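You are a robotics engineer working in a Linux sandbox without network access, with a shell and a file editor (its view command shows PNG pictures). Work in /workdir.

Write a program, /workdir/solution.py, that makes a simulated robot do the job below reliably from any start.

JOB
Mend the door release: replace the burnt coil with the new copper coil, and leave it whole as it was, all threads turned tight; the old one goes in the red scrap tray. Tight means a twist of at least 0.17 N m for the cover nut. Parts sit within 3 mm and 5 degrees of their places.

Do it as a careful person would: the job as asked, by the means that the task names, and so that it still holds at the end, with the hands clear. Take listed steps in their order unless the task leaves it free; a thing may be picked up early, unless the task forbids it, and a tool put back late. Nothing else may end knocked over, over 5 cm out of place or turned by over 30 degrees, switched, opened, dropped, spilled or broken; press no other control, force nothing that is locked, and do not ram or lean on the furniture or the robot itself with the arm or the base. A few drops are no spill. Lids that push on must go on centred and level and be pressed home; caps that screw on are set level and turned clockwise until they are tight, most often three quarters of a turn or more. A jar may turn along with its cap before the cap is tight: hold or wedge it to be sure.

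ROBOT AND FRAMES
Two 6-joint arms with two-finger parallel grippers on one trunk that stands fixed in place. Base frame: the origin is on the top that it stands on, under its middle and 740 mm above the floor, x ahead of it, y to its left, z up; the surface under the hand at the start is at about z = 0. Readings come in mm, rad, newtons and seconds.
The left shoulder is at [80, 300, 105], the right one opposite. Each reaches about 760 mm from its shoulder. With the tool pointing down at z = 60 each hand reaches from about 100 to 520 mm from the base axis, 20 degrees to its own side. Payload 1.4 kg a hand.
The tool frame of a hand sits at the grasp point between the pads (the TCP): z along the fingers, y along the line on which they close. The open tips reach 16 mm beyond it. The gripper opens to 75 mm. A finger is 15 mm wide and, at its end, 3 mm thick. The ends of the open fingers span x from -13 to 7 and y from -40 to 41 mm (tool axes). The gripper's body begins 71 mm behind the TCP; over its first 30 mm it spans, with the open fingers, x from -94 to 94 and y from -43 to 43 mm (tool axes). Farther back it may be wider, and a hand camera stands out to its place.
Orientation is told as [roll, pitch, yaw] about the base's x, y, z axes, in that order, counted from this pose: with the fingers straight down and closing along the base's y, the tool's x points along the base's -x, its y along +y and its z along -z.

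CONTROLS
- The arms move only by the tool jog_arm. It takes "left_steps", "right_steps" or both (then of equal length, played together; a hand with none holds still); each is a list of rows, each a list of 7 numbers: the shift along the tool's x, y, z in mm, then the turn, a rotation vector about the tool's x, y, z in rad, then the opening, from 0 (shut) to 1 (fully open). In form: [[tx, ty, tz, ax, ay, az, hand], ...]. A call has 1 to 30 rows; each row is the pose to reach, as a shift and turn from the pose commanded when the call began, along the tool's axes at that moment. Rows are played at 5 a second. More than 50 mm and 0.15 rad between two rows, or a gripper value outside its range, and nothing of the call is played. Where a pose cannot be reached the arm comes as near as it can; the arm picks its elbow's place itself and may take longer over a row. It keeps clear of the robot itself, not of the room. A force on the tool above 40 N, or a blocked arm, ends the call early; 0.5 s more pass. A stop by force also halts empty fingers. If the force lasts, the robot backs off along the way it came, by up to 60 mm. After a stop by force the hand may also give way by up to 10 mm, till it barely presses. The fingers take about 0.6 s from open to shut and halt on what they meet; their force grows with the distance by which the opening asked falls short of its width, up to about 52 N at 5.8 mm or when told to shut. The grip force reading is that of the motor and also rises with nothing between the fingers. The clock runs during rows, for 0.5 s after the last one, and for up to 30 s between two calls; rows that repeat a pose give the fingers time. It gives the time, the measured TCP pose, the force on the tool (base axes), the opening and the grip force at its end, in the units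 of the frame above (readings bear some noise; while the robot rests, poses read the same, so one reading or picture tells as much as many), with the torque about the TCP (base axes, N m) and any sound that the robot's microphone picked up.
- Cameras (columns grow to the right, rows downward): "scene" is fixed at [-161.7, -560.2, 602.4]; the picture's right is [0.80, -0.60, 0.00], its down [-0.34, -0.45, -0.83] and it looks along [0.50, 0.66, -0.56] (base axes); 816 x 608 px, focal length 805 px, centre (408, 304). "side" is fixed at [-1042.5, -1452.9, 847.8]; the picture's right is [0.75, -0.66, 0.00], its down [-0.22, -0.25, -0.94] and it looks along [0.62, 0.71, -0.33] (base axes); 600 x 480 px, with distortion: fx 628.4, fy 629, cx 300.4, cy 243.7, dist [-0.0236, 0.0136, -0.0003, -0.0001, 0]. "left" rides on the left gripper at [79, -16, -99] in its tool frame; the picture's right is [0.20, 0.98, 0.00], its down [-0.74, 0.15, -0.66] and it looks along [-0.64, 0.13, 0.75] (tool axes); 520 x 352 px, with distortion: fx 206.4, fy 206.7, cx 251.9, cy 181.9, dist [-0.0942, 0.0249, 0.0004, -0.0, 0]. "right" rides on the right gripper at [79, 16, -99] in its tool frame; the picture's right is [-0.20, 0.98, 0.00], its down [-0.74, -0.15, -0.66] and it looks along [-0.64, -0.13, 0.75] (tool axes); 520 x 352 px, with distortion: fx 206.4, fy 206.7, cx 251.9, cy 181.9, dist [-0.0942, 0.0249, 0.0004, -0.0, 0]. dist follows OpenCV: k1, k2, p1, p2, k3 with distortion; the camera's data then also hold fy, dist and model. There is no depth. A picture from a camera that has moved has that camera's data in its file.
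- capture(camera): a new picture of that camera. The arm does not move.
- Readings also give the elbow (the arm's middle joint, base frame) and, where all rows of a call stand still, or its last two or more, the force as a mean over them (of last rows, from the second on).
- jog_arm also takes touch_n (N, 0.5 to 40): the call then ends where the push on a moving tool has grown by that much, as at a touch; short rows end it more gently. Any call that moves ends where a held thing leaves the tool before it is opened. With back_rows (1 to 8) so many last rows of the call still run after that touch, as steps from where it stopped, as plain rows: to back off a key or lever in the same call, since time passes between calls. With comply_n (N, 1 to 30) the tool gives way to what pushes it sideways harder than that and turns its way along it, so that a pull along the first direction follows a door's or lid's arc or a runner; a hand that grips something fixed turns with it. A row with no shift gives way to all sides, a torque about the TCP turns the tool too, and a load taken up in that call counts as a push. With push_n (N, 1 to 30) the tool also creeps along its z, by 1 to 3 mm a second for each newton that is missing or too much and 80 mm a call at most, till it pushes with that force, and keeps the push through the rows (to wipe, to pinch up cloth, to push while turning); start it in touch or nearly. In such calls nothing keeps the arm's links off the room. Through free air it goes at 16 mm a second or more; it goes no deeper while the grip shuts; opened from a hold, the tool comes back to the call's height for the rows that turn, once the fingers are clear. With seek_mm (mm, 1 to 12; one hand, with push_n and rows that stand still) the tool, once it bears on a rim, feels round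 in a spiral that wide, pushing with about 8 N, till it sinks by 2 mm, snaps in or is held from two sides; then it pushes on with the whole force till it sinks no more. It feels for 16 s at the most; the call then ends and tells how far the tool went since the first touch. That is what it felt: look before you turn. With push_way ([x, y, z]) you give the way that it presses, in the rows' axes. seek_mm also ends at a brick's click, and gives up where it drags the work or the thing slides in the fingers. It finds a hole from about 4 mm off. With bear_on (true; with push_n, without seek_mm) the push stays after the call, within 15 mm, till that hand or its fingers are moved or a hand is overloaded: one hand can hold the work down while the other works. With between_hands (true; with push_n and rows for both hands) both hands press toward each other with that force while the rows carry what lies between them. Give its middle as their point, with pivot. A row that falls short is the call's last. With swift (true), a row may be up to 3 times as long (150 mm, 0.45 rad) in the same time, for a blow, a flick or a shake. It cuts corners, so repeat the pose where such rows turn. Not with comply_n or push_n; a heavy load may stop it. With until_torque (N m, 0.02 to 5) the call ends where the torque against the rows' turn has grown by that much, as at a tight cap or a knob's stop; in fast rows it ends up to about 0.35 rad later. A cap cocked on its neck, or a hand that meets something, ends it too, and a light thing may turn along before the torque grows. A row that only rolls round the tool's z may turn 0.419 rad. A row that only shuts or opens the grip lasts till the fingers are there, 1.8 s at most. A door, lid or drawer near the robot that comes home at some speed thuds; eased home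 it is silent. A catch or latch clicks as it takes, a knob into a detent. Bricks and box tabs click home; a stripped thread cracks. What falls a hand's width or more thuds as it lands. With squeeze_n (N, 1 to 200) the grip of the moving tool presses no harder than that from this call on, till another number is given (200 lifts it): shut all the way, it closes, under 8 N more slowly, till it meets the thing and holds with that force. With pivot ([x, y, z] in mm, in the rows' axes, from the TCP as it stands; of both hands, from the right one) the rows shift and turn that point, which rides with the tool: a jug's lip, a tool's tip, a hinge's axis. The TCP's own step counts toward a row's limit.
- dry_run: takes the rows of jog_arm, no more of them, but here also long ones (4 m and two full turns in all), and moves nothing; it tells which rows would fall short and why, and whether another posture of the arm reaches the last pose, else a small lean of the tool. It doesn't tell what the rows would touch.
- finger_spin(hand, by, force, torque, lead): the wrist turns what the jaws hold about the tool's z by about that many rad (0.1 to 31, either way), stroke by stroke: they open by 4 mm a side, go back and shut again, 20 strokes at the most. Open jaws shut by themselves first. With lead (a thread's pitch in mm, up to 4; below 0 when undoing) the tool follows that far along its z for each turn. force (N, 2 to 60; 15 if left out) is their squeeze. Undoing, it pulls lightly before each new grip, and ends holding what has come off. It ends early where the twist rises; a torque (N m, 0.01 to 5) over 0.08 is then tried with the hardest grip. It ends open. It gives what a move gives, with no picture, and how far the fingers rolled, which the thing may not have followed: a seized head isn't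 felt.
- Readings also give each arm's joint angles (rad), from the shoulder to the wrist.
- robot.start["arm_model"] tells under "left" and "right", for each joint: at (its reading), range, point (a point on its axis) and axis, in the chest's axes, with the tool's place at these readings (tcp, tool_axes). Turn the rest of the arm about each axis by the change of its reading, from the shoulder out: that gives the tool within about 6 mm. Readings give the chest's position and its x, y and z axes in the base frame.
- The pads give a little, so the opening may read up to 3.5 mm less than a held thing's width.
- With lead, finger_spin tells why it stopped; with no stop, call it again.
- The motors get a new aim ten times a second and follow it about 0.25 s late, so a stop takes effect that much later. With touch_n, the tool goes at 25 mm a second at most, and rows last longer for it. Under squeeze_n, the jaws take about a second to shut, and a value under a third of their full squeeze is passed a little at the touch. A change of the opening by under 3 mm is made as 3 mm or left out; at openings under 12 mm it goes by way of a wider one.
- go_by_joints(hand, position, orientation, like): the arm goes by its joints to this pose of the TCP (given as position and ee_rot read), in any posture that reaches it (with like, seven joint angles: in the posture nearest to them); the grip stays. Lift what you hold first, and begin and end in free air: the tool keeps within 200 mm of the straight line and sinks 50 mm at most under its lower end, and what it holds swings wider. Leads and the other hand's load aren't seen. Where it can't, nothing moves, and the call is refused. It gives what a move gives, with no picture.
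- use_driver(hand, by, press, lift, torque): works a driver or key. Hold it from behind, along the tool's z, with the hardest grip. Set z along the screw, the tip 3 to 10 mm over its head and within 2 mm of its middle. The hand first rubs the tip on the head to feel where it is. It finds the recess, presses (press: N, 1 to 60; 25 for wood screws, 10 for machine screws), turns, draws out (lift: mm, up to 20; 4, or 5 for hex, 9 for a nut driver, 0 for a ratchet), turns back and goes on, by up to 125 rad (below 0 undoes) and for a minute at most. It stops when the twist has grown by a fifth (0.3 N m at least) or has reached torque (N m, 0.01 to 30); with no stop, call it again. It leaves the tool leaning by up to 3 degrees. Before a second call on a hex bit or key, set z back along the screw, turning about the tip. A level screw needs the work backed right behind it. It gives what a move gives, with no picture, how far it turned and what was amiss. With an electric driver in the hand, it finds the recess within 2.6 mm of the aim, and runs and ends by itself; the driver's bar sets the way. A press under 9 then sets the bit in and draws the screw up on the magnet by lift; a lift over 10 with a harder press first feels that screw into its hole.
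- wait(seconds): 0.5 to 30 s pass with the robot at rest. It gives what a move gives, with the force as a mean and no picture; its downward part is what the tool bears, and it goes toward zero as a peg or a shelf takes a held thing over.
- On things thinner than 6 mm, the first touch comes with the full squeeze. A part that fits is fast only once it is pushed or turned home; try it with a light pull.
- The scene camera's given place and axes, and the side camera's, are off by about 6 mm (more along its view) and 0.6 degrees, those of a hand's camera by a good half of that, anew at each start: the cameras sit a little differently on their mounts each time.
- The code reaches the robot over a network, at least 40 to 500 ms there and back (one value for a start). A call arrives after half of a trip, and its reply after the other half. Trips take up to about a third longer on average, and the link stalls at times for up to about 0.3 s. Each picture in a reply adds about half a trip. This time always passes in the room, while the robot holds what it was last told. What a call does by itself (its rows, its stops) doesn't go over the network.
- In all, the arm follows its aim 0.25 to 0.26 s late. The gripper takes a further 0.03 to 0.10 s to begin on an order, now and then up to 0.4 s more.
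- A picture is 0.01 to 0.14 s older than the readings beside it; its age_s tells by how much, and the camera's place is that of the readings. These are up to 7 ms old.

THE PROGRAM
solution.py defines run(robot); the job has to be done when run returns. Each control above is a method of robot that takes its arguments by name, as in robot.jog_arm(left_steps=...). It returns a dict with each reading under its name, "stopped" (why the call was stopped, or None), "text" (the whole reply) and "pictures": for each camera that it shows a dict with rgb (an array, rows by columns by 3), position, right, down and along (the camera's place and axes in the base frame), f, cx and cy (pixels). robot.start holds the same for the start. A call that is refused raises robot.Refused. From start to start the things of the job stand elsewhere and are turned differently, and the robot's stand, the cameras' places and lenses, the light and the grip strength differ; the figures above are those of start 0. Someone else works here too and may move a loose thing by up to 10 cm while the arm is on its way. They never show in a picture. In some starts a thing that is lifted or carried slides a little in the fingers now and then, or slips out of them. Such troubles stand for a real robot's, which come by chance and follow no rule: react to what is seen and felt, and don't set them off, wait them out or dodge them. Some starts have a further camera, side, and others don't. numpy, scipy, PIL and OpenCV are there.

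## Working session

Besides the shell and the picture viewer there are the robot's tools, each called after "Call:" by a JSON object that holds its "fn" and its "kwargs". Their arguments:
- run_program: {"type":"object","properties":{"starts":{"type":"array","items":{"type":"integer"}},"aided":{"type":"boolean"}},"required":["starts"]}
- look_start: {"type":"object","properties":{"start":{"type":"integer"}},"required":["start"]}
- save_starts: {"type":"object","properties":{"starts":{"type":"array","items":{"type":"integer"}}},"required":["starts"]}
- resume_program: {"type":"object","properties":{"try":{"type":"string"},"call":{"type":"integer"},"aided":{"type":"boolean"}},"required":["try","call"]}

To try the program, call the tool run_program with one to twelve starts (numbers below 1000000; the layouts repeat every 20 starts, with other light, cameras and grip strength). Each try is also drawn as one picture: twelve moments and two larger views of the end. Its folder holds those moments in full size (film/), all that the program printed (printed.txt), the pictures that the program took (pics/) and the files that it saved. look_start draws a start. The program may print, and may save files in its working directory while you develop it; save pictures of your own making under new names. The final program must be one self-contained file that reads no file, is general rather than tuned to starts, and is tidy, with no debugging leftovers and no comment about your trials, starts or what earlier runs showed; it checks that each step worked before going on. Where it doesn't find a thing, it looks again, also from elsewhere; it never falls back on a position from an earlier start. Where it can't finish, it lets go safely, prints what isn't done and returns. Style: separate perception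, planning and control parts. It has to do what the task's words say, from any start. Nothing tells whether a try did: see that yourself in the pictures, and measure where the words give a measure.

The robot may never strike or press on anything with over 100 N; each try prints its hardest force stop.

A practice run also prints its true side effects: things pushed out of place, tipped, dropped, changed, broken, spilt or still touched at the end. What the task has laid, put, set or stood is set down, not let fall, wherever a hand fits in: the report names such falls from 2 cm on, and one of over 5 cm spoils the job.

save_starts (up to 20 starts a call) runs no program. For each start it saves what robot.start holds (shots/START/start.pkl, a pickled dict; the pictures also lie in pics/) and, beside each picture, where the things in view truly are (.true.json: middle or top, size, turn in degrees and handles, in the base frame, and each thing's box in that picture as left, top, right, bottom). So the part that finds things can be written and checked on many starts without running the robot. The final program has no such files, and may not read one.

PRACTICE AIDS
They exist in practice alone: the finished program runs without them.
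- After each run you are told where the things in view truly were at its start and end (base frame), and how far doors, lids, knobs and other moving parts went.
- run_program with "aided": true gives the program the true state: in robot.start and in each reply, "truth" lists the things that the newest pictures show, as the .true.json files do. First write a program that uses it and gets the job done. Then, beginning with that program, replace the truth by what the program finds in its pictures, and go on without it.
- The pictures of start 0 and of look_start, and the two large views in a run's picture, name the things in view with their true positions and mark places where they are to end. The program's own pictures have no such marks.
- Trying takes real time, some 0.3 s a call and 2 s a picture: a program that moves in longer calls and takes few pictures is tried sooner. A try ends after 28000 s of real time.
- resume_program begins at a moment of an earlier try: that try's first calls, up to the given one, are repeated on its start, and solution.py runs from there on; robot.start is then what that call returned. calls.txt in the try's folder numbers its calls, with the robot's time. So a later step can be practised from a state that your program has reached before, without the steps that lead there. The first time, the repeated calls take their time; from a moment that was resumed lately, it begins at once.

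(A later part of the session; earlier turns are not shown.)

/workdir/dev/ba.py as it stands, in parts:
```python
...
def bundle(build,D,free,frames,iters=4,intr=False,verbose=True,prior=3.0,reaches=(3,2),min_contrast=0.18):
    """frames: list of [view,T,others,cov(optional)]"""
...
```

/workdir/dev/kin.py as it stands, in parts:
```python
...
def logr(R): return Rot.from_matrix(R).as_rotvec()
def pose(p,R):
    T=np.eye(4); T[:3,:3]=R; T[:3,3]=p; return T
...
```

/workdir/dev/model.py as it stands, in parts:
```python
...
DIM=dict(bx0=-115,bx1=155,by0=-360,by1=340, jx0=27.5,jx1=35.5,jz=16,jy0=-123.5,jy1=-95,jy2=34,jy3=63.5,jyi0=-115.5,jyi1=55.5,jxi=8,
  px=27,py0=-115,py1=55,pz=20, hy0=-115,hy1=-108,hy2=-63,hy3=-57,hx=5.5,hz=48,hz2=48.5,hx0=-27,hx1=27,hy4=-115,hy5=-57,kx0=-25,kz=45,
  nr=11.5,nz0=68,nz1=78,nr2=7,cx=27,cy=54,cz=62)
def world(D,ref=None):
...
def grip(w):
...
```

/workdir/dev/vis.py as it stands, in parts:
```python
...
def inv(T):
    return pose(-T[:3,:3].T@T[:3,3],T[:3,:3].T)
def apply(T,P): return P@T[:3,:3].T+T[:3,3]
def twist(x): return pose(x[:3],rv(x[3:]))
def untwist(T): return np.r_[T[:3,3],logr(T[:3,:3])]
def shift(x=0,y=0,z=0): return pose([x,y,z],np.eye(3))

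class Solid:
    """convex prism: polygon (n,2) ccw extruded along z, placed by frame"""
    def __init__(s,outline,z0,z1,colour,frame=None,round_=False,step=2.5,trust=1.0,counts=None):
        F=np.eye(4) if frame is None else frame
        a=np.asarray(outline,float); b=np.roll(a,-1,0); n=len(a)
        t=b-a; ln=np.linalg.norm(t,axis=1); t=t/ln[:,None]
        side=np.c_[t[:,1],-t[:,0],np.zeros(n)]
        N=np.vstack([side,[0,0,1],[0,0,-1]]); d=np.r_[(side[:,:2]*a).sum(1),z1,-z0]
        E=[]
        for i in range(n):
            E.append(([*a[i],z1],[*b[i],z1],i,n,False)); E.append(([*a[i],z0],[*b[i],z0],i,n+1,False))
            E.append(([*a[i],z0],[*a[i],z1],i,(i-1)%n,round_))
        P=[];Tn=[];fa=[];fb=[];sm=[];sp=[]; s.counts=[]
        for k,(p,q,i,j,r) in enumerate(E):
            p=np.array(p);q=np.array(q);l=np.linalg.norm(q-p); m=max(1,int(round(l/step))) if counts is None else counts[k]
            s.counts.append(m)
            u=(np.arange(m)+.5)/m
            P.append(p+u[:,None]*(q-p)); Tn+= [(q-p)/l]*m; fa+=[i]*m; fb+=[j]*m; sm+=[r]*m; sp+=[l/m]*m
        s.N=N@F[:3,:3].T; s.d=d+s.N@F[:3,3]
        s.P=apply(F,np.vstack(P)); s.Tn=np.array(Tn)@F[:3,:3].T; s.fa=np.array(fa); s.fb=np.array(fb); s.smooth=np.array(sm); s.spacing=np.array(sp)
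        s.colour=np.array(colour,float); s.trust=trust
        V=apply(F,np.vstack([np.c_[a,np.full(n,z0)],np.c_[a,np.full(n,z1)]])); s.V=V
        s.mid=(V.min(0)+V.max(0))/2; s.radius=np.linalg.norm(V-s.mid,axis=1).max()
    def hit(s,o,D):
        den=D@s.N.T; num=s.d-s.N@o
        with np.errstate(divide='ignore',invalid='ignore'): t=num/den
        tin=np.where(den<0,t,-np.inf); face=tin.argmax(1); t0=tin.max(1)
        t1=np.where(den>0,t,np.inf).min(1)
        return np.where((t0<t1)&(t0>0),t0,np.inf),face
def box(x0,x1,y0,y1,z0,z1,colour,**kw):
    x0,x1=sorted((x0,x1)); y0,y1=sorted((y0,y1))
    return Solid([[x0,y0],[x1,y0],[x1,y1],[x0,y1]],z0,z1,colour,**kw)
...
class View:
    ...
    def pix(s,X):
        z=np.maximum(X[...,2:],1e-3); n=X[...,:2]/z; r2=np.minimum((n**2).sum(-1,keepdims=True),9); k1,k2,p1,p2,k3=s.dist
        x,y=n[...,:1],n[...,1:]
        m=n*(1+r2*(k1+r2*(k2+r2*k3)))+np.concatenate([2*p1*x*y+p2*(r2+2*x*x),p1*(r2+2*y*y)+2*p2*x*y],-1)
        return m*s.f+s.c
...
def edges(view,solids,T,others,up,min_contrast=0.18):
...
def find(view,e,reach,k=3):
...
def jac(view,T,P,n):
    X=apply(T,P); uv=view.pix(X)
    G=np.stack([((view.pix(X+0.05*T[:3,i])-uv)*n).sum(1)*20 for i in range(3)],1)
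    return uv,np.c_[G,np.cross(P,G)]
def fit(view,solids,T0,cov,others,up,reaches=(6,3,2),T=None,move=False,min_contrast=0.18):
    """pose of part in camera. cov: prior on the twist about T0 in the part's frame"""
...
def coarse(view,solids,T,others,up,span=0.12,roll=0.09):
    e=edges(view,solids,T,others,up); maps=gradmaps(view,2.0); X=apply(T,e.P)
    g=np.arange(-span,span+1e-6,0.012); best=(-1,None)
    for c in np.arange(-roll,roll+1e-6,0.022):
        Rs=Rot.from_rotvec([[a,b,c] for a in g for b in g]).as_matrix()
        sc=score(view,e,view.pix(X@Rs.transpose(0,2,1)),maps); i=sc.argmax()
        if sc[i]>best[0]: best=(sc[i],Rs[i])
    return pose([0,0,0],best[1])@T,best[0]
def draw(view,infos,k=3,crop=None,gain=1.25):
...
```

Call:
{"fn": "run_program", "kwargs": {"starts": [1,3,4,5,7,11,14,24], "aided": true}}

```text
start 1: the program ran to its end; ended at 63 s after 66 calls; force stops 0; side effects: none; picture: runs/004_start1/film.png
truly, at the start (base frame, mm): copper coil middle [306.0, 328.0, 22.0], turned 24.0 degrees; release cover middle [235.0, 60.0, 41.0], turned -90.0 degrees; cover nut middle [235.0, 92.0, 70.0], turned -90.0 degrees; cover nut middle [235.0, 28.0, 70.0], turned -90.0 degrees; red scrap tray top [255.0, -215.0, 12.0], turned -90.0 degrees; yellow duster middle [517.0, -372.0, 21.0], its own corners [[602.0, -328.0, 1.0], [563.0, -416.0, 1.0], [567.0, -401.0, 3.0], [461.0, -282.0, 1.0]], 22% lying open; red scrap tray middle [255.0, -215.0, 22.0], turned -90.0 degrees; release leaflet middle [502.0, 103.0, 133.0], turned -90.0 degrees; orange t-shirt middle [517.0, 483.0, 44.0], its own corners (two of the hem, then the upper outer ends) [[423.0, 475.0, 4.0], [527.0, 502.0, 2.0], [436.0, 354.0, 12.0], [448.0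, 542.0, 1.0]], the middle of its top edge [627.0, 451.0, 4.0], 12% lying open; repair board middle [255.0, 50.0, 8.0], turned -90.0 degrees; release body middle [235.0, 30.0, 40.0], turned -90.0 degrees
truly, at the end (base frame, mm): copper coil middle [306.0, 328.0, 22.0], turned 24.0 degrees; release cover middle [235.0, 60.0, 41.0], turned -90.0 degrees; cover nut middle [235.0, 92.0, 70.0], turned -90.0 degrees; cover nut middle [235.0, 28.0, 70.0], turned -90.0 degrees; red scrap tray top [255.0, -215.0, 12.0], turned -90.0 degrees; red scrap tray middle [255.0, -215.0, 22.0], turned -90.0 degrees; yellow duster middle [517.0, -372.0, 21.0], its own corners [[602.0, -328.0, 1.0], [563.0, -416.0, 1.0], [567.0, -401.0, 3.0], [461.0, -282.0, 1.0]], 22% lying open; orange t-shirt middle [517.0, 483.0, 44.0], its own corners (two of the hem, then the upper outer ends) [[423.0, 475.0, 4.0], [527.0, 502.0, 2.0], [436.0, 354.0, 12.0], [448.0, 542.0, 1.0]], the middle of its top edge [627.0, 451.0, 4.0], 12% lying open; release leaflet middle [502.0, 103.0, 133.0], turned -90.0 degrees; repair board middle [255.0, 50.0, 8.0], turned -90.0 degrees; release body middle [235.0, 30.0, 40.0], turned -90.0 degrees

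start 3: the program ran to its end; ended at 67 s after 66 calls; force stops 0; side effects: none; picture: runs/004_start3/film.png
truly, at the start (base frame, mm): copper coil middle [400.0, 200.0, 22.0], turned 166.0 degrees; release cover middle [285.0, 10.0, 41.0], turned -90.0 degrees; cover nut middle [285.0, 42.0, 70.0], turned -90.0 degrees; cover nut middle [285.0, -22.0, 70.0], turned -90.0 degrees; red scrap tray top [305.0, -265.0, 12.0], turned -90.0 degrees; red scrap tray middle [305.0, -265.0, 22.0], turned -90.0 degrees; yellow duster middle [567.0, -422.0, 21.0], its own corners [[652.0, -378.0, 1.0], [613.0, -466.0, 1.0], [617.0, -451.0, 3.0], [511.0, -332.0, 1.0]], 22% lying open; orange t-shirt middle [567.0, 433.0, 44.0], its own corners (two of the hem, then the upper outer ends) [[473.0, 425.0, 4.0], [577.0, 452.0, 2.0], [486.0, 304.0, 12.0], [498.0, 492.0, 1.0]], the middle of its top edge [677.0, 401.0, 4.0], 12% lying open; release body middle [285.0, -20.0, 40.0], turned -90.0 degrees; release leaflet middle [581.0, -42.0, 133.0], turned -90.0 degrees; repair board middle [305.0, 0.0, 8.0], turned -90.0 degrees
truly, at the end (base frame, mm): copper coil middle [400.0, 200.0, 22.0], turned 166.0 degrees; release cover middle [285.0, 10.0, 41.0], turned -90.0 degrees; cover nut middle [285.0, 42.0, 70.0], turned -90.0 degrees; cover nut middle [285.0, -22.0, 70.0], turned -90.0 degrees; red scrap tray top [305.0, -265.0, 12.0], turned -90.0 degrees; red scrap tray middle [305.0, -265.0, 22.0], turned -90.0 degrees; yellow duster middle [567.0, -422.0, 21.0], its own corners [[652.0, -378.0, 1.0], [613.0, -466.0, 1.0], [617.0, -451.0, 3.0], [511.0, -332.0, 1.0]], 22% lying open; orange t-shirt middle [567.0, 433.0, 44.0], its own corners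 (two of the hem, then the upper outer ends) [[473.0, 425.0, 4.0], [577.0, 452.0, 2.0], [486.0, 304.0, 12.0], [498.0, 492.0, 1.0]], the middle of its top edge [677.0, 401.0, 4.0], 12% lying open; release body middle [285.0, -20.0, 40.0], turned -90.0 degrees; repair board middle [305.0, 0.0, 8.0], turned -90.0 degrees; release leaflet middle [581.0, -42.0, 133.0], turned -90.0 degrees

start 4: the program ran to its end; ended at 86 s after 66 calls; force stops 0; side effects: none; picture: runs/004_start4/film.png
truly, at the start (base frame, mm): copper coil middle [402.0, 213.0, 22.0], turned 16.0 degrees; release cover middle [285.0, 60.0, 41.0], turned -90.0 degrees; cover nut middle [285.0, 92.0, 70.0], turned -90.0 degrees; cover nut middle [285.0, 28.0, 70.0], turned -90.0 degrees; red scrap tray top [305.0, -215.0, 12.0], turned -90.0 degrees; red scrap tray middle [305.0, -215.0, 22.0], turned -90.0 degrees; yellow duster middle [567.0, -372.0, 21.0], its own corners [[652.0, -328.0, 1.0], [613.0, -416.0, 1.0], [617.0, -401.0, 3.0], [511.0, -282.0, 1.0]], 22% lying open; release leaflet middle [560.0, 101.0, 133.0], turned -89.0 degrees; orange t-shirt middle [567.0, 483.0, 44.0], its own corners (two of the hem, then the upper outer ends) [[473.0, 475.0, 4.0], [577.0, 502.0, 2.0], [486.0, 354.0, 12.0], [498.0, 542.0, 1.0]], the middle of its top edge [677.0, 451.0, 4.0], 12% lying open; repair board middle [305.0, 50.0, 8.0], turned -90.0 degrees; release body middle [285.0, 30.0, 40.0], turned -90.0 degrees
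truly, at the end (base frame, mm): copper coil middle [402.0, 213.0, 22.0], turned 16.0 degrees; release cover middle [285.0, 60.0, 41.0], turned -90.0 degrees; cover nut middle [285.0, 92.0, 70.0], turned -90.0 degrees; cover nut middle [285.0, 28.0, 70.0], turned -90.0 degrees; red scrap tray top [305.0, -215.0, 12.0], turned -90.0 degrees; red scrap tray middle [305.0, -215.0, 22.0], turned -90.0 degrees; yellow duster middle [567.0, -372.0, 21.0], its own corners [[652.0, -328.0, 1.0], [613.0, -416.0, 1.0], [617.0, -401.0, 3.0], [511.0, -282.0, 1.0]], 22% lying open; repair board middle [305.0, 50.0, 8.0], turned -90.0 degrees; orange t-shirt middle [567.0, 483.0, 44.0], its own corners (two of the hem, then the upper outer ends) [[473.0, 475.0, 4.0], [577.0, 502.0, 2.0], [486.0, 354.0, 12.0], [498.0, 542.0, 1.0]], the middle of its top edge [677.0, 451.0, 4.0], 12% lying open; release body middle [285.0, 30.0, 40.0], turned -90.0 degrees; release leaflet middle [560.0, 101.0, 133.0], turned -89.0 degrees

start 5: the program ran to its end; ended at 83 s after 66 calls; force stops 0; side effects: none; picture: runs/004_start5/film.png
truly, at the start (base frame, mm): copper coil middle [452.0, 192.0, 22.0], turned -179.0 degrees; release cover middle [335.0, 10.0, 41.0], turned -90.0 degrees; cover nut middle [335.0, 42.0, 70.0], turned -90.0 degrees; cover nut middle [335.0, -22.0, 70.0], turned -90.0 degrees; red scrap tray top [355.0, -265.0, 12.0], turned -90.0 degrees; red scrap tray middle [355.0, -265.0, 22.0], turned -90.0 degrees; orange t-shirt middle [617.0, 433.0, 44.0], its own corners (two of the hem, then the upper outer ends) [[523.0, 425.0, 4.0], [627.0, 452.0, 2.0], [536.0, 304.0, 12.0], [548.0, 492.0, 1.0]], the middle of its top edge [727.0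, 401.0, 4.0], 12% lying open; yellow duster middle [617.0, -422.0, 21.0], its own corners [[702.0, -378.0, 1.0], [663.0, -466.0, 1.0], [667.0, -451.0, 3.0], [561.0, -332.0, 1.0]], 22% lying open; release body middle [335.0, -20.0, 40.0], turned -90.0 degrees; repair board middle [355.0, 0.0, 8.0], turned -90.0 degrees; release leaflet middle [626.0, 48.0, 133.0], turned -88.0 degrees
truly, at the end (base frame, mm): copper coil middle [452.0, 192.0, 22.0], turned -179.0 degrees; release cover middle [335.0, 10.0, 41.0], turned -90.0 degrees; cover nut middle [335.0, 42.0, 70.0], turned -90.0 degrees; cover nut middle [335.0, -22.0, 70.0], turned -90.0 degrees; red scrap tray top [355.0, -265.0, 12.0], turned -90.0 degrees; red scrap tray middle [355.0, -265.0, 22.0], turned -90.0 degrees; release body middle [335.0, -20.0, 40.0], turned -90.0 degrees; orange t-shirt middle [617.0, 433.0, 44.0], its own corners (two of the hem, then the upper outer ends) [[523.0, 425.0, 4.0], [627.0, 452.0, 2.0], [536.0, 304.0, 12.0], [548.0, 492.0, 1.0]], the middle of its top edge [727.0, 401.0, 4.0], 12% lying open; yellow duster middle [617.0, -422.0, 21.0], its own corners [[702.0, -378.0, 1.0], [663.0, -466.0, 1.0], [667.0, -451.0, 3.0], [561.0, -332.0, 1.0]], 22% lying open; repair board middle [355.0, 0.0, 8.0], turned -90.0 degrees; release leaflet middle [626.0, 48.0, 133.0], turned -88.0 degrees

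start 7: the program ran to its end; ended at 82 s after 66 calls; force stops 0; side effects: none; picture: runs/004_start7/film.png
truly, at the start (base frame, mm): copper coil middle [264.0, 230.0, 22.0], turned -136.0 degrees; release cover middle [285.0, -40.0, 41.0], turned -90.0 degrees; cover nut middle [285.0, -8.0, 70.0], turned -90.0 degrees; cover nut middle [285.0, -72.0, 70.0], turned -90.0 degrees; red scrap tray top [305.0, -315.0, 12.0], turned -90.0 degrees; red scrap tray middle [305.0, -315.0, 22.0], turned -90.0 degrees; orange t-shirt middle [567.0, 383.0, 44.0], its own corners (two of the hem, then the upper outer ends) [[473.0, 375.0, 4.0], [577.0, 402.0, 2.0], [486.0, 254.0, 12.0], [498.0, 442.0, 1.0]], the middle of its top edge [677.0, 351.0, 4.0], 12% lying open; release body middle [285.0, -70.0, 40.0], turned -90.0 degrees; yellow duster middle [567.0, -472.0, 21.0], its own corners [[652.0, -428.0, 1.0], [613.0, -516.0, 1.0], [617.0, -501.0, 3.0], [511.0, -382.0, 1.0]], 22% lying open; repair board middle [305.0, -50.0, 8.0], turned -90.0 degrees; release leaflet middle [577.0, -14.0, 133.0], turned -90.0 degrees; lock relay middle [595.0, 375.0, -171.0], turned -90.0 degrees; controller kit board middle [520.0, 105.0, -186.0], turned -90.0 degrees; lock relay middle [595.0, 450.0, -171.0], turned -90.0 degrees
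truly, at the end (base frame, mm): copper coil middle [264.0, 230.0, 22.0], turned -136.0 degrees; release cover middle [285.0, -40.0, 41.0], turned -90.0 degrees; cover nut middle [285.0, -8.0, 70.0], turned -90.0 degrees; cover nut middle [285.0, -72.0, 70.0], turned -90.0 degrees; red scrap tray top [305.0, -315.0, 12.0], turned -90.0 degrees; red scrap tray middle [305.0, -315.0, 22.0], turned -90.0 degrees; release body middle [285.0, -70.0, 40.0], turned -90.0 degrees; orange t-shirt middle [567.0, 383.0, 44.0], its own corners (two of the hem, then the upper outer ends) [[473.0, 375.0, 4.0], [577.0, 402.0, 2.0], [486.0, 254.0, 12.0], [498.0, 442.0, 1.0]], the middle of its top edge [677.0, 351.0, 4.0], 12% lying open; repair board middle [305.0, -50.0, 8.0], turned -90.0 degrees; yellow duster middle [567.0, -472.0, 21.0], its own corners [[652.0, -428.0, 1.0], [613.0, -516.0, 1.0], [617.0, -501.0, 3.0], [511.0, -382.0, 1.0]], 22% lying open; release leaflet middle [577.0, -14.0, 133.0], turned -90.0 degrees; lock relay middle [595.0, 375.0, -171.0], turned -90.0 degrees; lock relay middle [595.0, 450.0, -171.0], turned -90.0 degrees; controller kit board middle [520.0, 105.0, -186.0], turned -90.0 degrees

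start 11: the program ran to its end; ended at 67 s after 66 calls; force stops 0; side effects: none; picture: runs/004_start11/film.png
truly, at the start (base frame, mm): copper coil middle [329.0, 367.0, 22.0], turned 131.0 degrees; release cover middle [285.0, 60.0, 41.0], turned -90.0 degrees; cover nut middle [285.0, 92.0, 70.0], turned -90.0 degrees; cover nut middle [285.0, 28.0, 70.0], turned -90.0 degrees; red scrap tray top [305.0, -215.0, 12.0], turned -90.0 degrees; red scrap tray middle [305.0, -215.0, 22.0], turned -90.0 degrees; yellow duster middle [567.0, -372.0, 21.0], its own corners [[652.0, -328.0, 1.0], [613.0, -416.0, 1.0], [617.0, -401.0, 3.0], [511.0, -282.0, 1.0]], 22% lying open; orange t-shirt middle [567.0, 483.0, 44.0], its own corners (two of the hem, then the upper outer ends) [[473.0, 475.0, 4.0], [577.0, 502.0, 2.0], [486.0, 354.0, 12.0], [498.0, 542.0, 1.0]], the middle of its top edge [677.0, 451.0, 4.0], 12% lying open; repair board middle [305.0, 50.0, 8.0], turned -90.0 degrees; release leaflet middle [565.0, 34.0, 133.0], turned -90.0 degrees; release body middle [285.0, 30.0, 40.0], turned -90.0 degrees; controller kit board middle [520.0, 205.0, -186.0], turned -90.0 degrees; brown postal box right lid wing middle [508.0, -470.0, -193.0], turned to 0.0 degrees (shut 90.0, open 0.0)
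truly, at the end (base frame, mm): copper coil middle [329.0, 367.0, 22.0], turned 131.0 degrees; release cover middle [285.0, 60.0, 41.0], turned -90.0 degrees; cover nut middle [285.0, 92.0, 70.0], turned -90.0 degrees; cover nut middle [285.0, 28.0, 70.0], turned -90.0 degrees; red scrap tray top [305.0, -215.0, 12.0], turned -90.0 degrees; red scrap tray middle [305.0, -215.0, 22.0], turned -90.0 degrees; yellow duster middle [567.0, -372.0, 21.0], its own corners [[652.0, -328.0, 1.0], [613.0, -416.0, 1.0], [617.0, -401.0, 3.0], [511.0, -282.0, 1.0]], 22% lying open; repair board middle [305.0, 50.0, 8.0], turned -90.0 degrees; orange t-shirt middle [567.0, 483.0, 44.0], its own corners (two of the hem, then the upper outer ends) [[473.0, 475.0, 4.0], [577.0, 502.0, 2.0], [486.0, 354.0, 12.0], [498.0, 542.0, 1.0]], the middle of its top edge [677.0, 451.0, 4.0], 12% lying open; release body middle [285.0, 30.0, 40.0], turned -90.0 degrees; release leaflet middle [565.0, 34.0, 133.0], turned -90.0 degrees; brown postal box right lid wing middle [508.0, -470.0, -193.0], turned to 0.0 degrees (shut 90.0, open 0.0); controller kit board middle [520.0, 205.0, -186.0], turned -90.0 degrees
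truly, parts that move: brown postal box right lid wing turns from 90 (shut) to 0 (open) degrees: 0 at the start, 0 to 0 on the way, 0 at the end

start 14: the program ran to its end; ended at 63 s after 66 calls; force stops 0; side effects: none; picture: runs/004_start14/film.png
truly, at the start (base frame, mm): copper coil middle [382.0, 268.0, 22.0], turned 47.0 degrees; release cover middle [335.0, 10.0, 41.0], turned -90.0 degrees; cover nut middle [335.0, 42.0, 70.0], turned -90.0 degrees; cover nut middle [335.0, -22.0, 70.0], turned -90.0 degrees; red scrap tray top [355.0, -265.0, 12.0], turned -90.0 degrees; red scrap tray middle [355.0, -265.0, 22.0], turned -90.0 degrees; yellow duster middle [617.0, -422.0, 21.0], its own corners [[702.0, -378.0, 1.0], [663.0, -466.0, 1.0], [667.0, -451.0, 3.0], [561.0, -332.0, 1.0]], 22% lying open; orange t-shirt middle [617.0, 433.0, 44.0], its own corners (two of the hem, then the upper outer ends) [[523.0, 425.0, 4.0], [627.0, 452.0, 2.0], [536.0, 304.0, 12.0], [548.0, 492.0, 1.0]], the middle of its top edge [727.0, 401.0, 4.0], 12% lying open; release body middle [335.0, -20.0, 40.0], turned -90.0 degrees; repair board middle [355.0, 0.0, 8.0], turned -90.0 degrees; release leaflet middle [633.0, 21.0, 133.0], turned -90.0 degrees
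truly, at the end (base frame, mm): copper coil middle [382.0, 268.0, 22.0], turned 47.0 degrees; release cover middle [335.0, 10.0, 41.0], turned -90.0 degrees; cover nut middle [335.0, 42.0, 70.0], turned -90.0 degrees; cover nut middle [335.0, -22.0, 70.0], turned -90.0 degrees; red scrap tray top [355.0, -265.0, 12.0], turned -90.0 degrees; red scrap tray middle [355.0, -265.0, 22.0], turned -90.0 degrees; release body middle [335.0, -20.0, 40.0], turned -90.0 degrees; yellow duster middle [617.0, -422.0, 21.0], its own corners [[702.0, -378.0, 1.0], [663.0, -466.0, 1.0], [667.0, -451.0, 3.0], [561.0, -332.0, 1.0]], 22% lying open; orange t-shirt middle [617.0, 433.0, 44.0], its own corners (two of the hem, then the upper outer ends) [[523.0, 425.0, 4.0], [627.0, 452.0, 2.0], [536.0, 304.0, 12.0], [548.0, 492.0, 1.0]], the middle of its top edge [727.0, 401.0, 4.0], 12% lying open; repair board middle [355.0, 0.0, 8.0], turned -90.0 degrees

start 24: the program ran to its end; ended at 64 s after 66 calls; force stops 0; side effects: none; picture: runs/004_start24/film.png
truly, at the start (base frame, mm): copper coil middle [402.0, 213.0, 22.0], turned 16.0 degrees; release cover middle [285.0, 60.0, 41.0], turned -90.0 degrees; cover nut middle [285.0, 92.0, 70.0], turned -90.0 degrees; cover nut middle [285.0, 28.0, 70.0], turned -90.0 degrees; red scrap tray top [305.0, -215.0, 12.0], turned -90.0 degrees; red scrap tray middle [305.0, -215.0, 22.0], turned -90.0 degrees; yellow duster middle [567.0, -372.0, 21.0], its own corners [[652.0, -328.0, 1.0], [613.0, -416.0, 1.0], [617.0, -401.0, 3.0], [511.0, -282.0, 1.0]], 22% lying open; release leaflet middle [560.0, 101.0, 133.0], turned -89.0 degrees; orange t-shirt middle [567.0, 483.0, 44.0], its own corners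 (two of the hem, then the upper outer ends) [[473.0, 475.0, 4.0], [577.0, 502.0, 2.0], [486.0, 354.0, 12.0], [498.0, 542.0, 1.0]], the middle of its top edge [677.0, 451.0, 4.0], 12% lying open; repair board middle [305.0, 50.0, 8.0], turned -90.0 degrees; release body middle [285.0, 30.0, 40.0], turned -90.0 degrees
truly, at the end (base frame, mm): copper coil middle [402.0, 213.0, 22.0], turned 16.0 degrees; release cover middle [285.0, 60.0, 41.0], turned -90.0 degrees; cover nut middle [285.0, 92.0, 70.0], turned -90.0 degrees; cover nut middle [285.0, 28.0, 70.0], turned -90.0 degrees; red scrap tray top [305.0, -215.0, 12.0], turned -90.0 degrees; red scrap tray middle [305.0, -215.0, 22.0], turned -90.0 degrees; yellow duster middle [567.0, -372.0, 21.0], its own corners [[652.0, -328.0, 1.0], [613.0, -416.0, 1.0], [617.0, -401.0, 3.0], [511.0, -282.0, 1.0]], 22% lying open; repair board middle [305.0, 50.0, 8.0], turned -90.0 degrees; orange t-shirt middle [567.0, 483.0, 44.0], its own corners (two of the hem, then the upper outer ends) [[473.0, 475.0, 4.0], [577.0, 502.0, 2.0], [486.0, 354.0, 12.0], [498.0, 542.0, 1.0]], the middle of its top edge [677.0, 451.0, 4.0], 12% lying open; release body middle [285.0, 30.0, 40.0], turned -90.0 degrees; release leaflet middle [560.0, 101.0, 133.0], turned -89.0 degrees
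```

```bash
cd /workdir/dev; cat > t6.py <<'E'
import pickle,glob
from model import *
from ba import *
import io,contextlib
np.set_printoptions(precision=1,suppress=True,linewidth=220)
D=pickle.load(open('D.pkl','rb')); D['jx0']=27.5
W=world(D); sets={}
for f in sorted(glob.glob('../runs/004_*/log.pkl')):
    L=pickle.load(open(f,'rb')); st=L[0][1]; c=[t for t in st['truth'] if t['name']=='release cover'][0]['centre']
    for side in ('left','right'):
        fr=[];err=[]
        for e in L:
            if e[0]!='cap' or e[1]!=side or e[5]=='grip': continue
            v=View(e[-1]['pictures'][side]); X=inv(e[2])@v.read
            T0=inv(v.read)@shift(*c[:2]); up=T0[:3,2]; oth=[(grip(e[4]),inv(X))]
            T,sc=coarse(v,W,T0,oth,up,0.15)
            T,C,info=fit(v,W,T,np.diag([15,15,15,.08,.08,.08])**2,oth,up,(8,5,3,2))
            if info['good']>0.6: fr.append([v,T,oth])
            else: print('bad',f,side,e[5],round(sc,2),round(info['good'],2))
            tool=shift(*c[:2])@inv(T)@inv(X); err.append(np.r_[tool[:3,3]-e[2][:3,3],np.degrees(logr(tool[:3,:3]@e[2][:3,:3].T))])
        c0=np.r_[fr[0][0].c,fr[0][0].f[0]]
        with contextlib.redirect_stdout(io.StringIO()): bundle(world,D,[],fr,4,intr=True,prior=10)
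        print(f[8:-8],side,len(fr),c0,np.r_[fr[0][0].c,fr[0][0].f[0]]-c0,np.median(err,0))
        sets[f,side]=fr
pickle.dump(sets,open('geo2.pkl','wb'))
E
python3 t6.py
```

```text
004_start1 left 10 [251.9 181.9 206.4] [-0.8 -2.9 -2.2] [-1.3 -3.5  2.6 -0.1 -4.1 -3. ]
bad ../runs/004_start1/log.pkl right geo 0.36 0.41
bad ../runs/004_start1/log.pkl right geo 0.42 0.42
004_start1 right 8 [251.9 181.9 206.4] [-0.2 -2.5 -3.1] [-4.4  9.2  3.6  0.7 -4.6 -2. ]
004_start11 left 10 [251.9 181.9 206.4] [-1.2 -2.8 -2.4] [-3.8 -4.8  2.  -0.3 -2.6 -1.9]
bad ../runs/004_start11/log.pkl right geo 0.37 0.49
bad ../runs/004_start11/log.pkl right geo 0.43 0.38
bad ../runs/004_start11/log.pkl right geo 0.36 0.52
bad ../runs/004_start11/log.pkl right geo 0.32 0.44
004_start11 right 6 [251.9 181.9 206.4] [ 0.  -3.3 -3.1] [-8.6 14.9  6.1  4.6 -2.3  0.2]
004_start14 left 10 [251.9 181.9 206.4] [-0.4 -1.  -1.8] [ 4.5  6.9 -9.2  2.1  1.7  1.4]
004_start14 right 10 [251.9 181.9 206.4] [-0.3 -2.7 -2.6] [ 1.2 -3.7  2.5 -2.  -0.9  2.2]
004_start24 left 10 [251.9 181.9 206.4] [-0.6 -2.1 -1.3] [ 0.6 -6.5 -2.6 -0.1 -2.1 -1.6]
004_start24 right 10 [251.9 181.9 206.4] [ 0.1 -1.9 -2.7] [-5.3  0.7 -4.2 -0.4 -0.8 -4.2]
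004_start3 left 10 [251.9 181.9 206.4] [-0.1 -2.6 -2. ] [ 2.7  6.3  3.9  3.1 -0.6  0.5]
004_start3 right 10 [251.9 181.9 206.4] [-0.1 -1.7 -2.4] [-2.3  0.7  4.7 -0.3  0.5  1.3]
004_start4 left 10 [251.9 181.9 206.4] [-1.1 -2.5 -1.7] [-3.7 -3.2 -3.3 -0.2 -2.  -2.1]
bad ../runs/004_start4/log.pkl right geo 0.37 0.57
bad ../runs/004_start4/log.pkl right geo 0.47 0.52
004_start4 right 8 [251.9 181.9 206.4] [-0.5 -2.5 -3. ] [-4.4 -0.3 -6.4 -0.1 -0.7 -4.4]
004_start5 left 10 [251.9 181.9 206.4] [-0.4 -2.2 -2. ] [ 1.4  6.5 -1.5  3.9 -1.2 -3.8]
004_start5 right 10 [251.9 181.9 206.4] [ 0.2 -1.4 -2.1] [-2.7  8.4 -3.2  1.7 -2.7  0.1]
004_start7 left 10 [251.9 181.9 206.4] [-1.1 -1.1 -1.5] [ 3.5  8.4 -2.8  3.3  0.7  0.4]
bad ../runs/004_start7/log.pkl right geo 0.35 0.53
bad ../runs/004_start7/log.pkl right geo 0.39 0.51
004_start7 right 8 [251.9 181.9 206.4] [-0.  -3.3 -2.9] [-0.1  8.9  0.5 -1.4 -5.8 -1.5]
```

```bash
cd /workdir/dev; cat > t7.py <<'E'
import pickle,glob
from model import *
from ba import *
sets=pickle.load(open('geo2.pkl','rb'))
D=pickle.load(open('D.pkl','rb')); D['jx0']=27.5
fr=[f for s in sets.values() for f in s][::2]
for f in fr: f[0].c=np.array([251.4,181.4]); f[0].f=np.array([206.4,206.7])
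free=[k for k in DIM if k not in ('kx0','kz','jx0','jyi0','jyi1','py0')]
D1=bundle(world,D,free,fr,4,intr=False)
D2=bundle(world,D1,free,fr,4,intr=True)
pickle.dump((D1,D2),open('D2.pkl','wb'))
E
time python3 t7.py
```

```text
0 [0.861, 0.224] 
1 [0.865, 0.206] 
2 [0.871, 0.202] 
3 [0.872, 0.201] 
bx0=-114.31(0.07), bx1=153.61(0.10), by0=-359.96(0.32), by1=339.14(0.29), jx1=35.53(0.02), jz=14.22(0.06), jy0=-123.85(0.06), jy1=-94.10(0.08), jy2=33.74(0.06), jy3=63.56(0.04), jxi=11.19(0.04), px=26.86(0.03), py1=55.61(0.06), pz=19.27(0.10), hy0=-115.35(0.07), hy1=-107.00(0.13), hy2=-64.12(0.15), hy3=-57.10(0.15), hx=6.00(0.09), hz=46.66(0.12), hz2=46.21(0.11), hx0=-26.52(0.06), hx1=27.05(0.07), hy4=-115.35(0.08), hy5=-55.40(0.28), nr=11.86(0.02), nz0=66.82(0.07), nz1=76.05(0.06), nr2=7.84(0.07), cx=27.01(0.03), cy=54.16(0.04), cz=61.22(0.07)
0 [0.875, 0.199] ([251.38, 181.66], [205.96, 206.26])
1 [0.876, 0.195] ([251.41, 181.66], [205.78, 206.08])
2 [0.876, 0.194] ([251.41, 181.62], [205.68, 205.98])
3 [0.876, 0.193] ([251.41, 181.58], [205.63, 205.93])
bx0=-114.27(0.07), bx1=153.83(0.11), by0=-361.09(0.30), by1=340.29(0.29), jx1=35.61(0.03), jz=14.10(0.06), jy0=-123.95(0.06), jy1=-94.08(0.08), jy2=33.75(0.06), jy3=63.68(0.04), jxi=11.17(0.04), px=26.87(0.04), py1=55.73(0.06), pz=19.21(0.10), hy0=-115.32(0.07), hy1=-107.01(0.14), hy2=-64.48(0.07), hy3=-57.13(0.14), hx=6.12(0.10), hz=46.66(0.11), hz2=46.12(0.11), hx0=-26.58(0.06), hx1=27.11(0.07), hy4=-115.39(0.08), hy5=-55.12(0.32), nr=11.86(0.02), nz0=66.81(0.07), nz1=76.04(0.06), nr2=7.90(0.07), cx=27.07(0.03), cy=54.17(0.04), cz=61.27(0.07)
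real	0m24.748s
user	0m35.107s
sys	0m0.408s
```

```bash
cd /workdir/dev; sed -i "s/-0.5\*0/-0.5/" vis.py; cat > t8.py <<'E'
import pickle,glob
from model import *
ims=[]
for f in sorted(glob.glob('../runs/004_*/log.pkl')):
    L=pickle.load(open(f,'rb'))
    for e in L:
        if e[0]=='cap' and e[1]=='scene':
            v=View(e[-1]['pictures']['scene']); uv=v.pix(apply(inv(v.read),e[2][:3,3])).astype(int)
            im=(255*(v.img/220).clip(0,1)**0.6).astype(np.uint8)[:,:,::-1]
            im=cv2.copyMakeBorder(im,100,100,100,100,0)
            ims.append(cv2.resize(im[uv[1]+20:uv[1]+130,uv[0]+45:uv[0]+155],None,fx=3,fy=3,interpolation=cv2.INTER_CUBIC))
cv2.imwrite('a.png',np.vstack([np.hstack(ims[i*4:i*4+4]) for i in range(4)]))
E
python3 t8.py
```

```text
(no output)
```

View /workdir/dev/a.png

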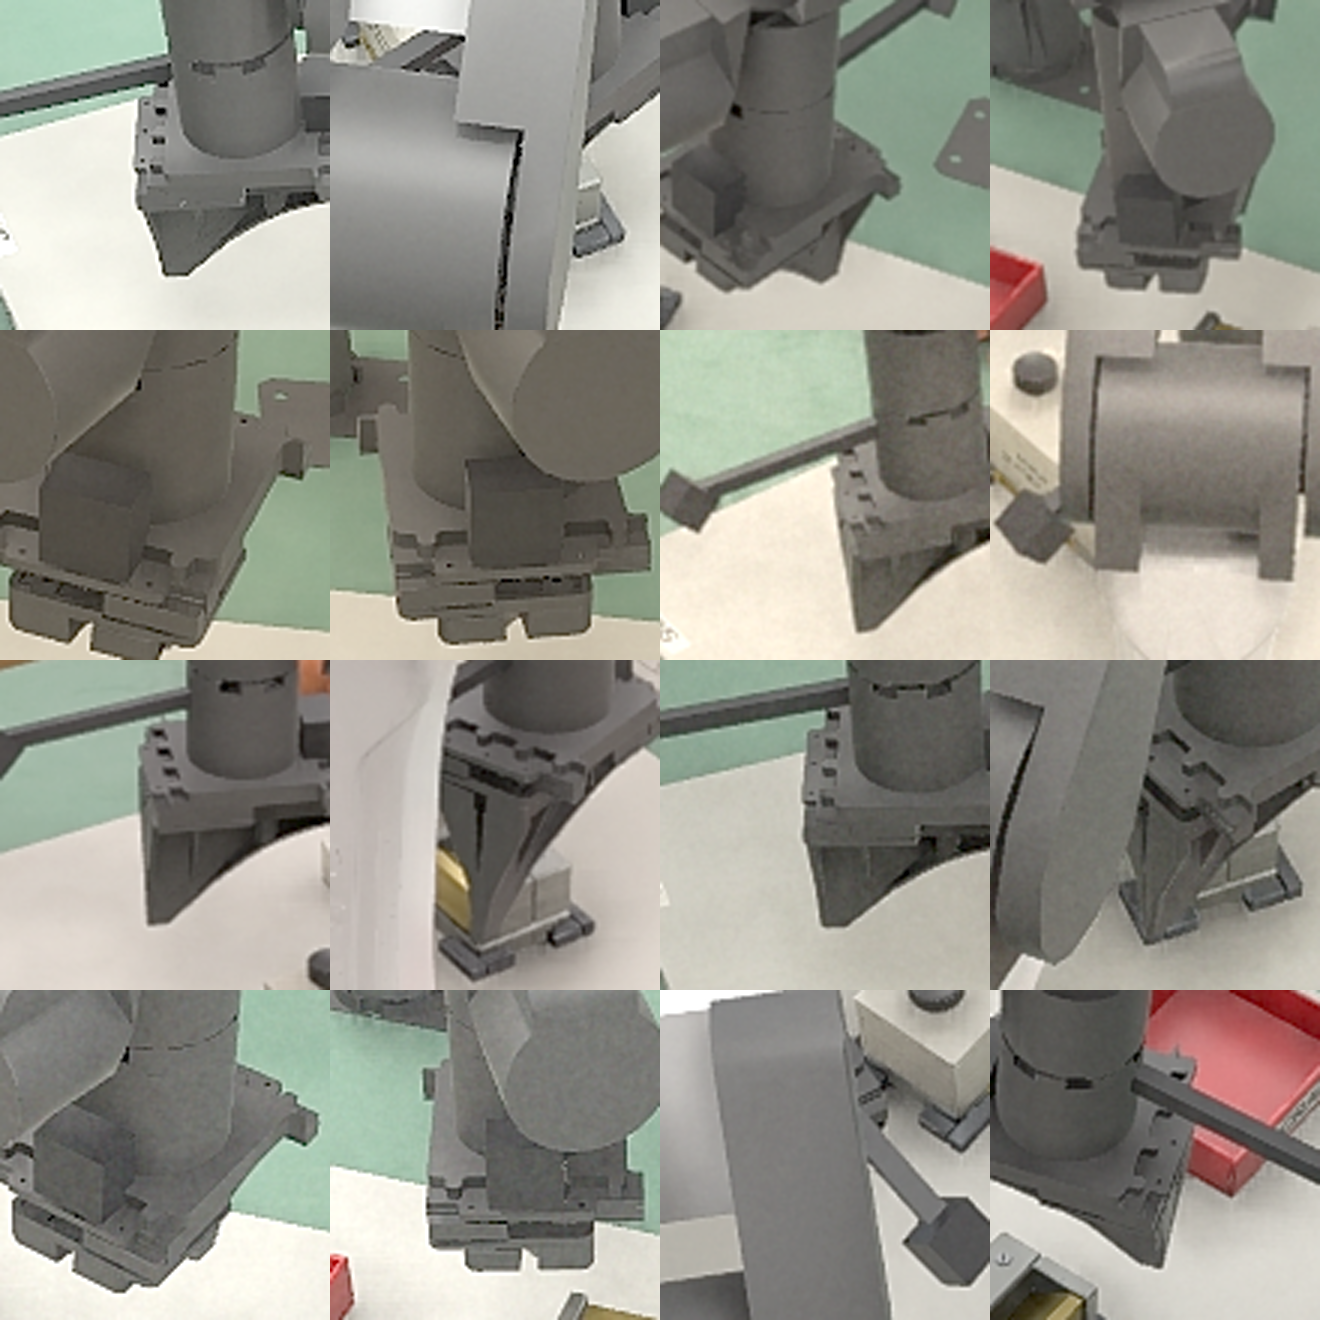

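```bash
cd /workdir/dev; python3 - <<'E'
s=open('vis.py').read()
a=s.index('class Solid:'); b=s.index('        P=[];Tn=[];fa=[]')
s=s[:a]+'''class Solid:
    """convex loft between two outlines"""
    def __init__(s,outline,z0,z1,colour,frame=None,round_=False,step=2.5,trust=1.0,counts=None,top=None):
        F=np.eye(4) if frame is None else frame
        n=len(outline); lo=np.c_[np.asarray(outline,float),np.full(n,z0)]; hi=np.c_[np.asarray(outline if top is None else top,float),np.full(n,z1)]
        side=np.cross(np.roll(lo,-1,0)-lo,hi-lo); side/=np.linalg.norm(side,axis=1)[:,None]
        N=np.vstack([side,[0,0,1],[0,0,-1]]); d=np.r_[(side*lo).sum(1),z1,-z0]
        E=[]
        for i in range(n):
            E.append((hi[i],hi[(i+1)%n],i,n,False)); E.append((lo[i],lo[(i+1)%n],i,n+1,False))
            E.append((lo[i],hi[i],i,(i-1)%n,round_))
'''+s[b:]
s=s.replace("V=apply(F,np.vstack([np.c_[a,np.full(n,z0)],np.c_[a,np.full(n,z1)]]))","V=apply(F,np.vstack([lo,hi]))")
s=s.replace("def box(",'''def rect(x0,x1,y0,y1):
    x0,x1=sorted((x0,x1)); y0,y1=sorted((y0,y1))
    return [[x0,y0],[x1,y0],[x1,y1],[x0,y1]]
def box(''')
open('vis.py','w').write(s)
E
cat >> model.py <<'E'
FD=dict(zt=16,a0=4,b0=-5,t0=2.5,z1=-8,a1=7,b1=-14,t1=6,z2=-50,a2=16,b2=-50,t2=26,e0=0,e1=0,e2=2)
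def fingers(F,w,ref=None,trust=1):
    S=[]; g=lambda k:F[k]
    for s in (-1,1):
        def sec(i): return rect(g('b%d'%i),g('a%d'%i),s*(w/2+g('e%d'%i)),s*(w/2+g('t%d'%i)))
        for lo,hi,z0,z1,tr in ((1,0,F['z1'],F['zt'],trust),(2,1,F['z2'],F['z1'],0.5*trust if trust>0 else trust)):
            S.append(Solid(sec(lo),z0,z1,(50,50,50),top=sec(hi),step=1.5,trust=tr,counts=ref[len(S)].counts if ref else None))
    return S
E
cat > t9.py <<'E'
import pickle,glob
from model import *
np.set_printoptions(precision=2,suppress=True,linewidth=220)
sets=[]; Xs={'left':[],'right':[]}
for f in sorted(glob.glob('../runs/004_*/log.pkl')):
    L=pickle.load(open(f,'rb'))
    for side in Xs:
        fr=[]
        for e in L:
            if e[0]=='cap' and e[1]==side:
                v=View(e[-1]['pictures'][side]); Xs[side].append(inv(e[2])@v.read)
                if e[5]=='grip': fr.append((v,e[4]))
        sets.append([side,fr,None])
X={}
for side in Xs:
    A=np.array(Xs[side]); X[side]=pose(A[:,:3,3].mean(0),Rot.from_matrix(A[:,:3,:3]).mean().as_matrix()); print(side,np.array2string(untwist(X[side]),precision=4))
back=[([box(-900,900,-900,900,60,61,(200,200,200),trust=0,step=5000),box(-200,-199,-900,900,-900,900,(200,200,200),trust=0,step=5000)],)]
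F=dict(FD); free=[k for k in F if k not in ('z2','zt','e0')]
cov=np.diag([2,2,2,.005,.005,.005])**2
for st in sets: st[2]=inv(X[st[0]])
for it,reach in enumerate([8,8,6,5,4,3,3,2,2,2]):
    n=len(free); H=np.eye(n)/4**2; b=np.array([FD[k]-F[k] for k in free])/4**2; rs=[]; keep=[]
    for st in sets:
        side,fr,T=st; Js=[];Gs=[];ws=[];res=[]; infos=[]
        for v,w in fr:
            S=fingers(F,w); e=edges(v,S,T,[(back[0][0],T)],-T[:3,2],0.5)
            off,q=find(v,e,reach); wt=q/(1+(off/(reach*.4))**2)**2; i=wt.argmax(1); r=np.arange(len(i))
            uv,J=jac(v,T,e.P,e.n); cols=[]
            for k in free:
                A=fingers({**F,k:F[k]+.05},w,S); P=np.array([A[a].P[c] for a,c in e.ids]); cols.append(((v.pix(apply(T,P))-uv)*e.n).sum(1)*20)
            Js.append(J);Gs.append(np.array(cols).T);ws.append(wt[r,i]*e.w*2);res.append(off[r,i]); infos.append(dict(e=e,ok=abs(off[r,i])<.7))
        J,G,w,r=np.vstack(Js),np.vstack(Gs),np.concatenate(ws),np.concatenate(res)
        W=np.linalg.inv(cov); Hp=np.linalg.inv(J.T@(J*w[:,None])+W); bp=J.T@(w*r)-W@untwist(X[side]@T); Xc=G.T@(J*w[:,None])
        H+=G.T@(G*w[:,None])-Xc@Hp@Xc.T; b+=G.T@(w*r)-Xc@Hp@bp; keep.append((Hp,bp,Xc,infos)); rs.append(np.sqrt((w*r*r).sum()/w.sum()))
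    d=np.linalg.solve(H,b)
    for k,x in zip(free,d): F[k]+=x
    for st,(Hp,bp,Xc,_) in zip(sets,keep): st[2]=st[2]@twist(Hp@(bp-Xc.T@d))
print(np.mean(rs),{k:round(float(x),2) for k,x in F.items()})
for st in sets: print(st[0],untwist(X[st[0]]@st[2])*[1,1,1,57,57,57])
pickle.dump((F,X),open('F.pkl','wb'))
cv2.imwrite('a.png',np.vstack([np.hstack([draw(sets[j][1][i][0],[keep[j][3][i]],3,(130,130,390,270)) for i in (0,2)]) for j in (0,1)]))
E
time python3 t9.py
```

```text
left [ 78.8756 -16.1045 -99.9184  -0.5997  -0.488    1.3041]
right [ 79.2321  16.4347 -98.8875  -0.5152  -0.6326   1.6898]
0.35035495380588044 {'zt': 16.0, 'a0': 5.62, 'b0': -1.35, 't0': 1.96, 'z1': -5.64, 'a1': 4.82, 'b1': -21.25, 't1': 5.57, 'z2': -50.0, 'a2': 9.87, 'b2': -57.51, 't2': 27.91, 'e0': 0.0, 'e1': 0.39, 'e2': 2.63}
left [-4.53 -0.83  2.18  0.07 -0.04  0.54]
right [ 0.87 -2.03  2.34 -0.01  0.07 -0.57]
left [-2.98  2.55  0.84 -0.18  0.08  0.68]
right [-1.05  1.07  2.71 -0.12 -0.28 -0.34]
left [ 2.2  -1.66 -1.49  0.44  0.03  0.28]
right [-2.24  0.68  2.77  0.01  0.08 -0.32]
left [ 5.04 -0.49  0.31  0.16  0.26  0.16]
right [-0.92 -1.14  3.74  0.37  0.12  0.11]
left [-2.29 -0.31  4.89  0.06  0.22  0.3 ]
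right [ 0.75 -1.44  2.76 -0.18  0.14 -0.09]
left [-0.05  3.54  0.9  -0.31  0.27 -0.25]
right [ 0.53 -0.63  0.72  0.55  0.2  -0.06]
left [-3.87  0.03  4.66  0.06  0.28  0.25]
right [ 0.07  0.67 -0.81  0.25  0.15 -0.36]
left [ 1.08  1.75  0.47 -0.48  0.26 -0.2 ]
right [ 2.93 -0.78  3.54  0.43  0.34 -0.04]
real	0m16.426s
user	0m16.480s
sys	0m0.131s
```

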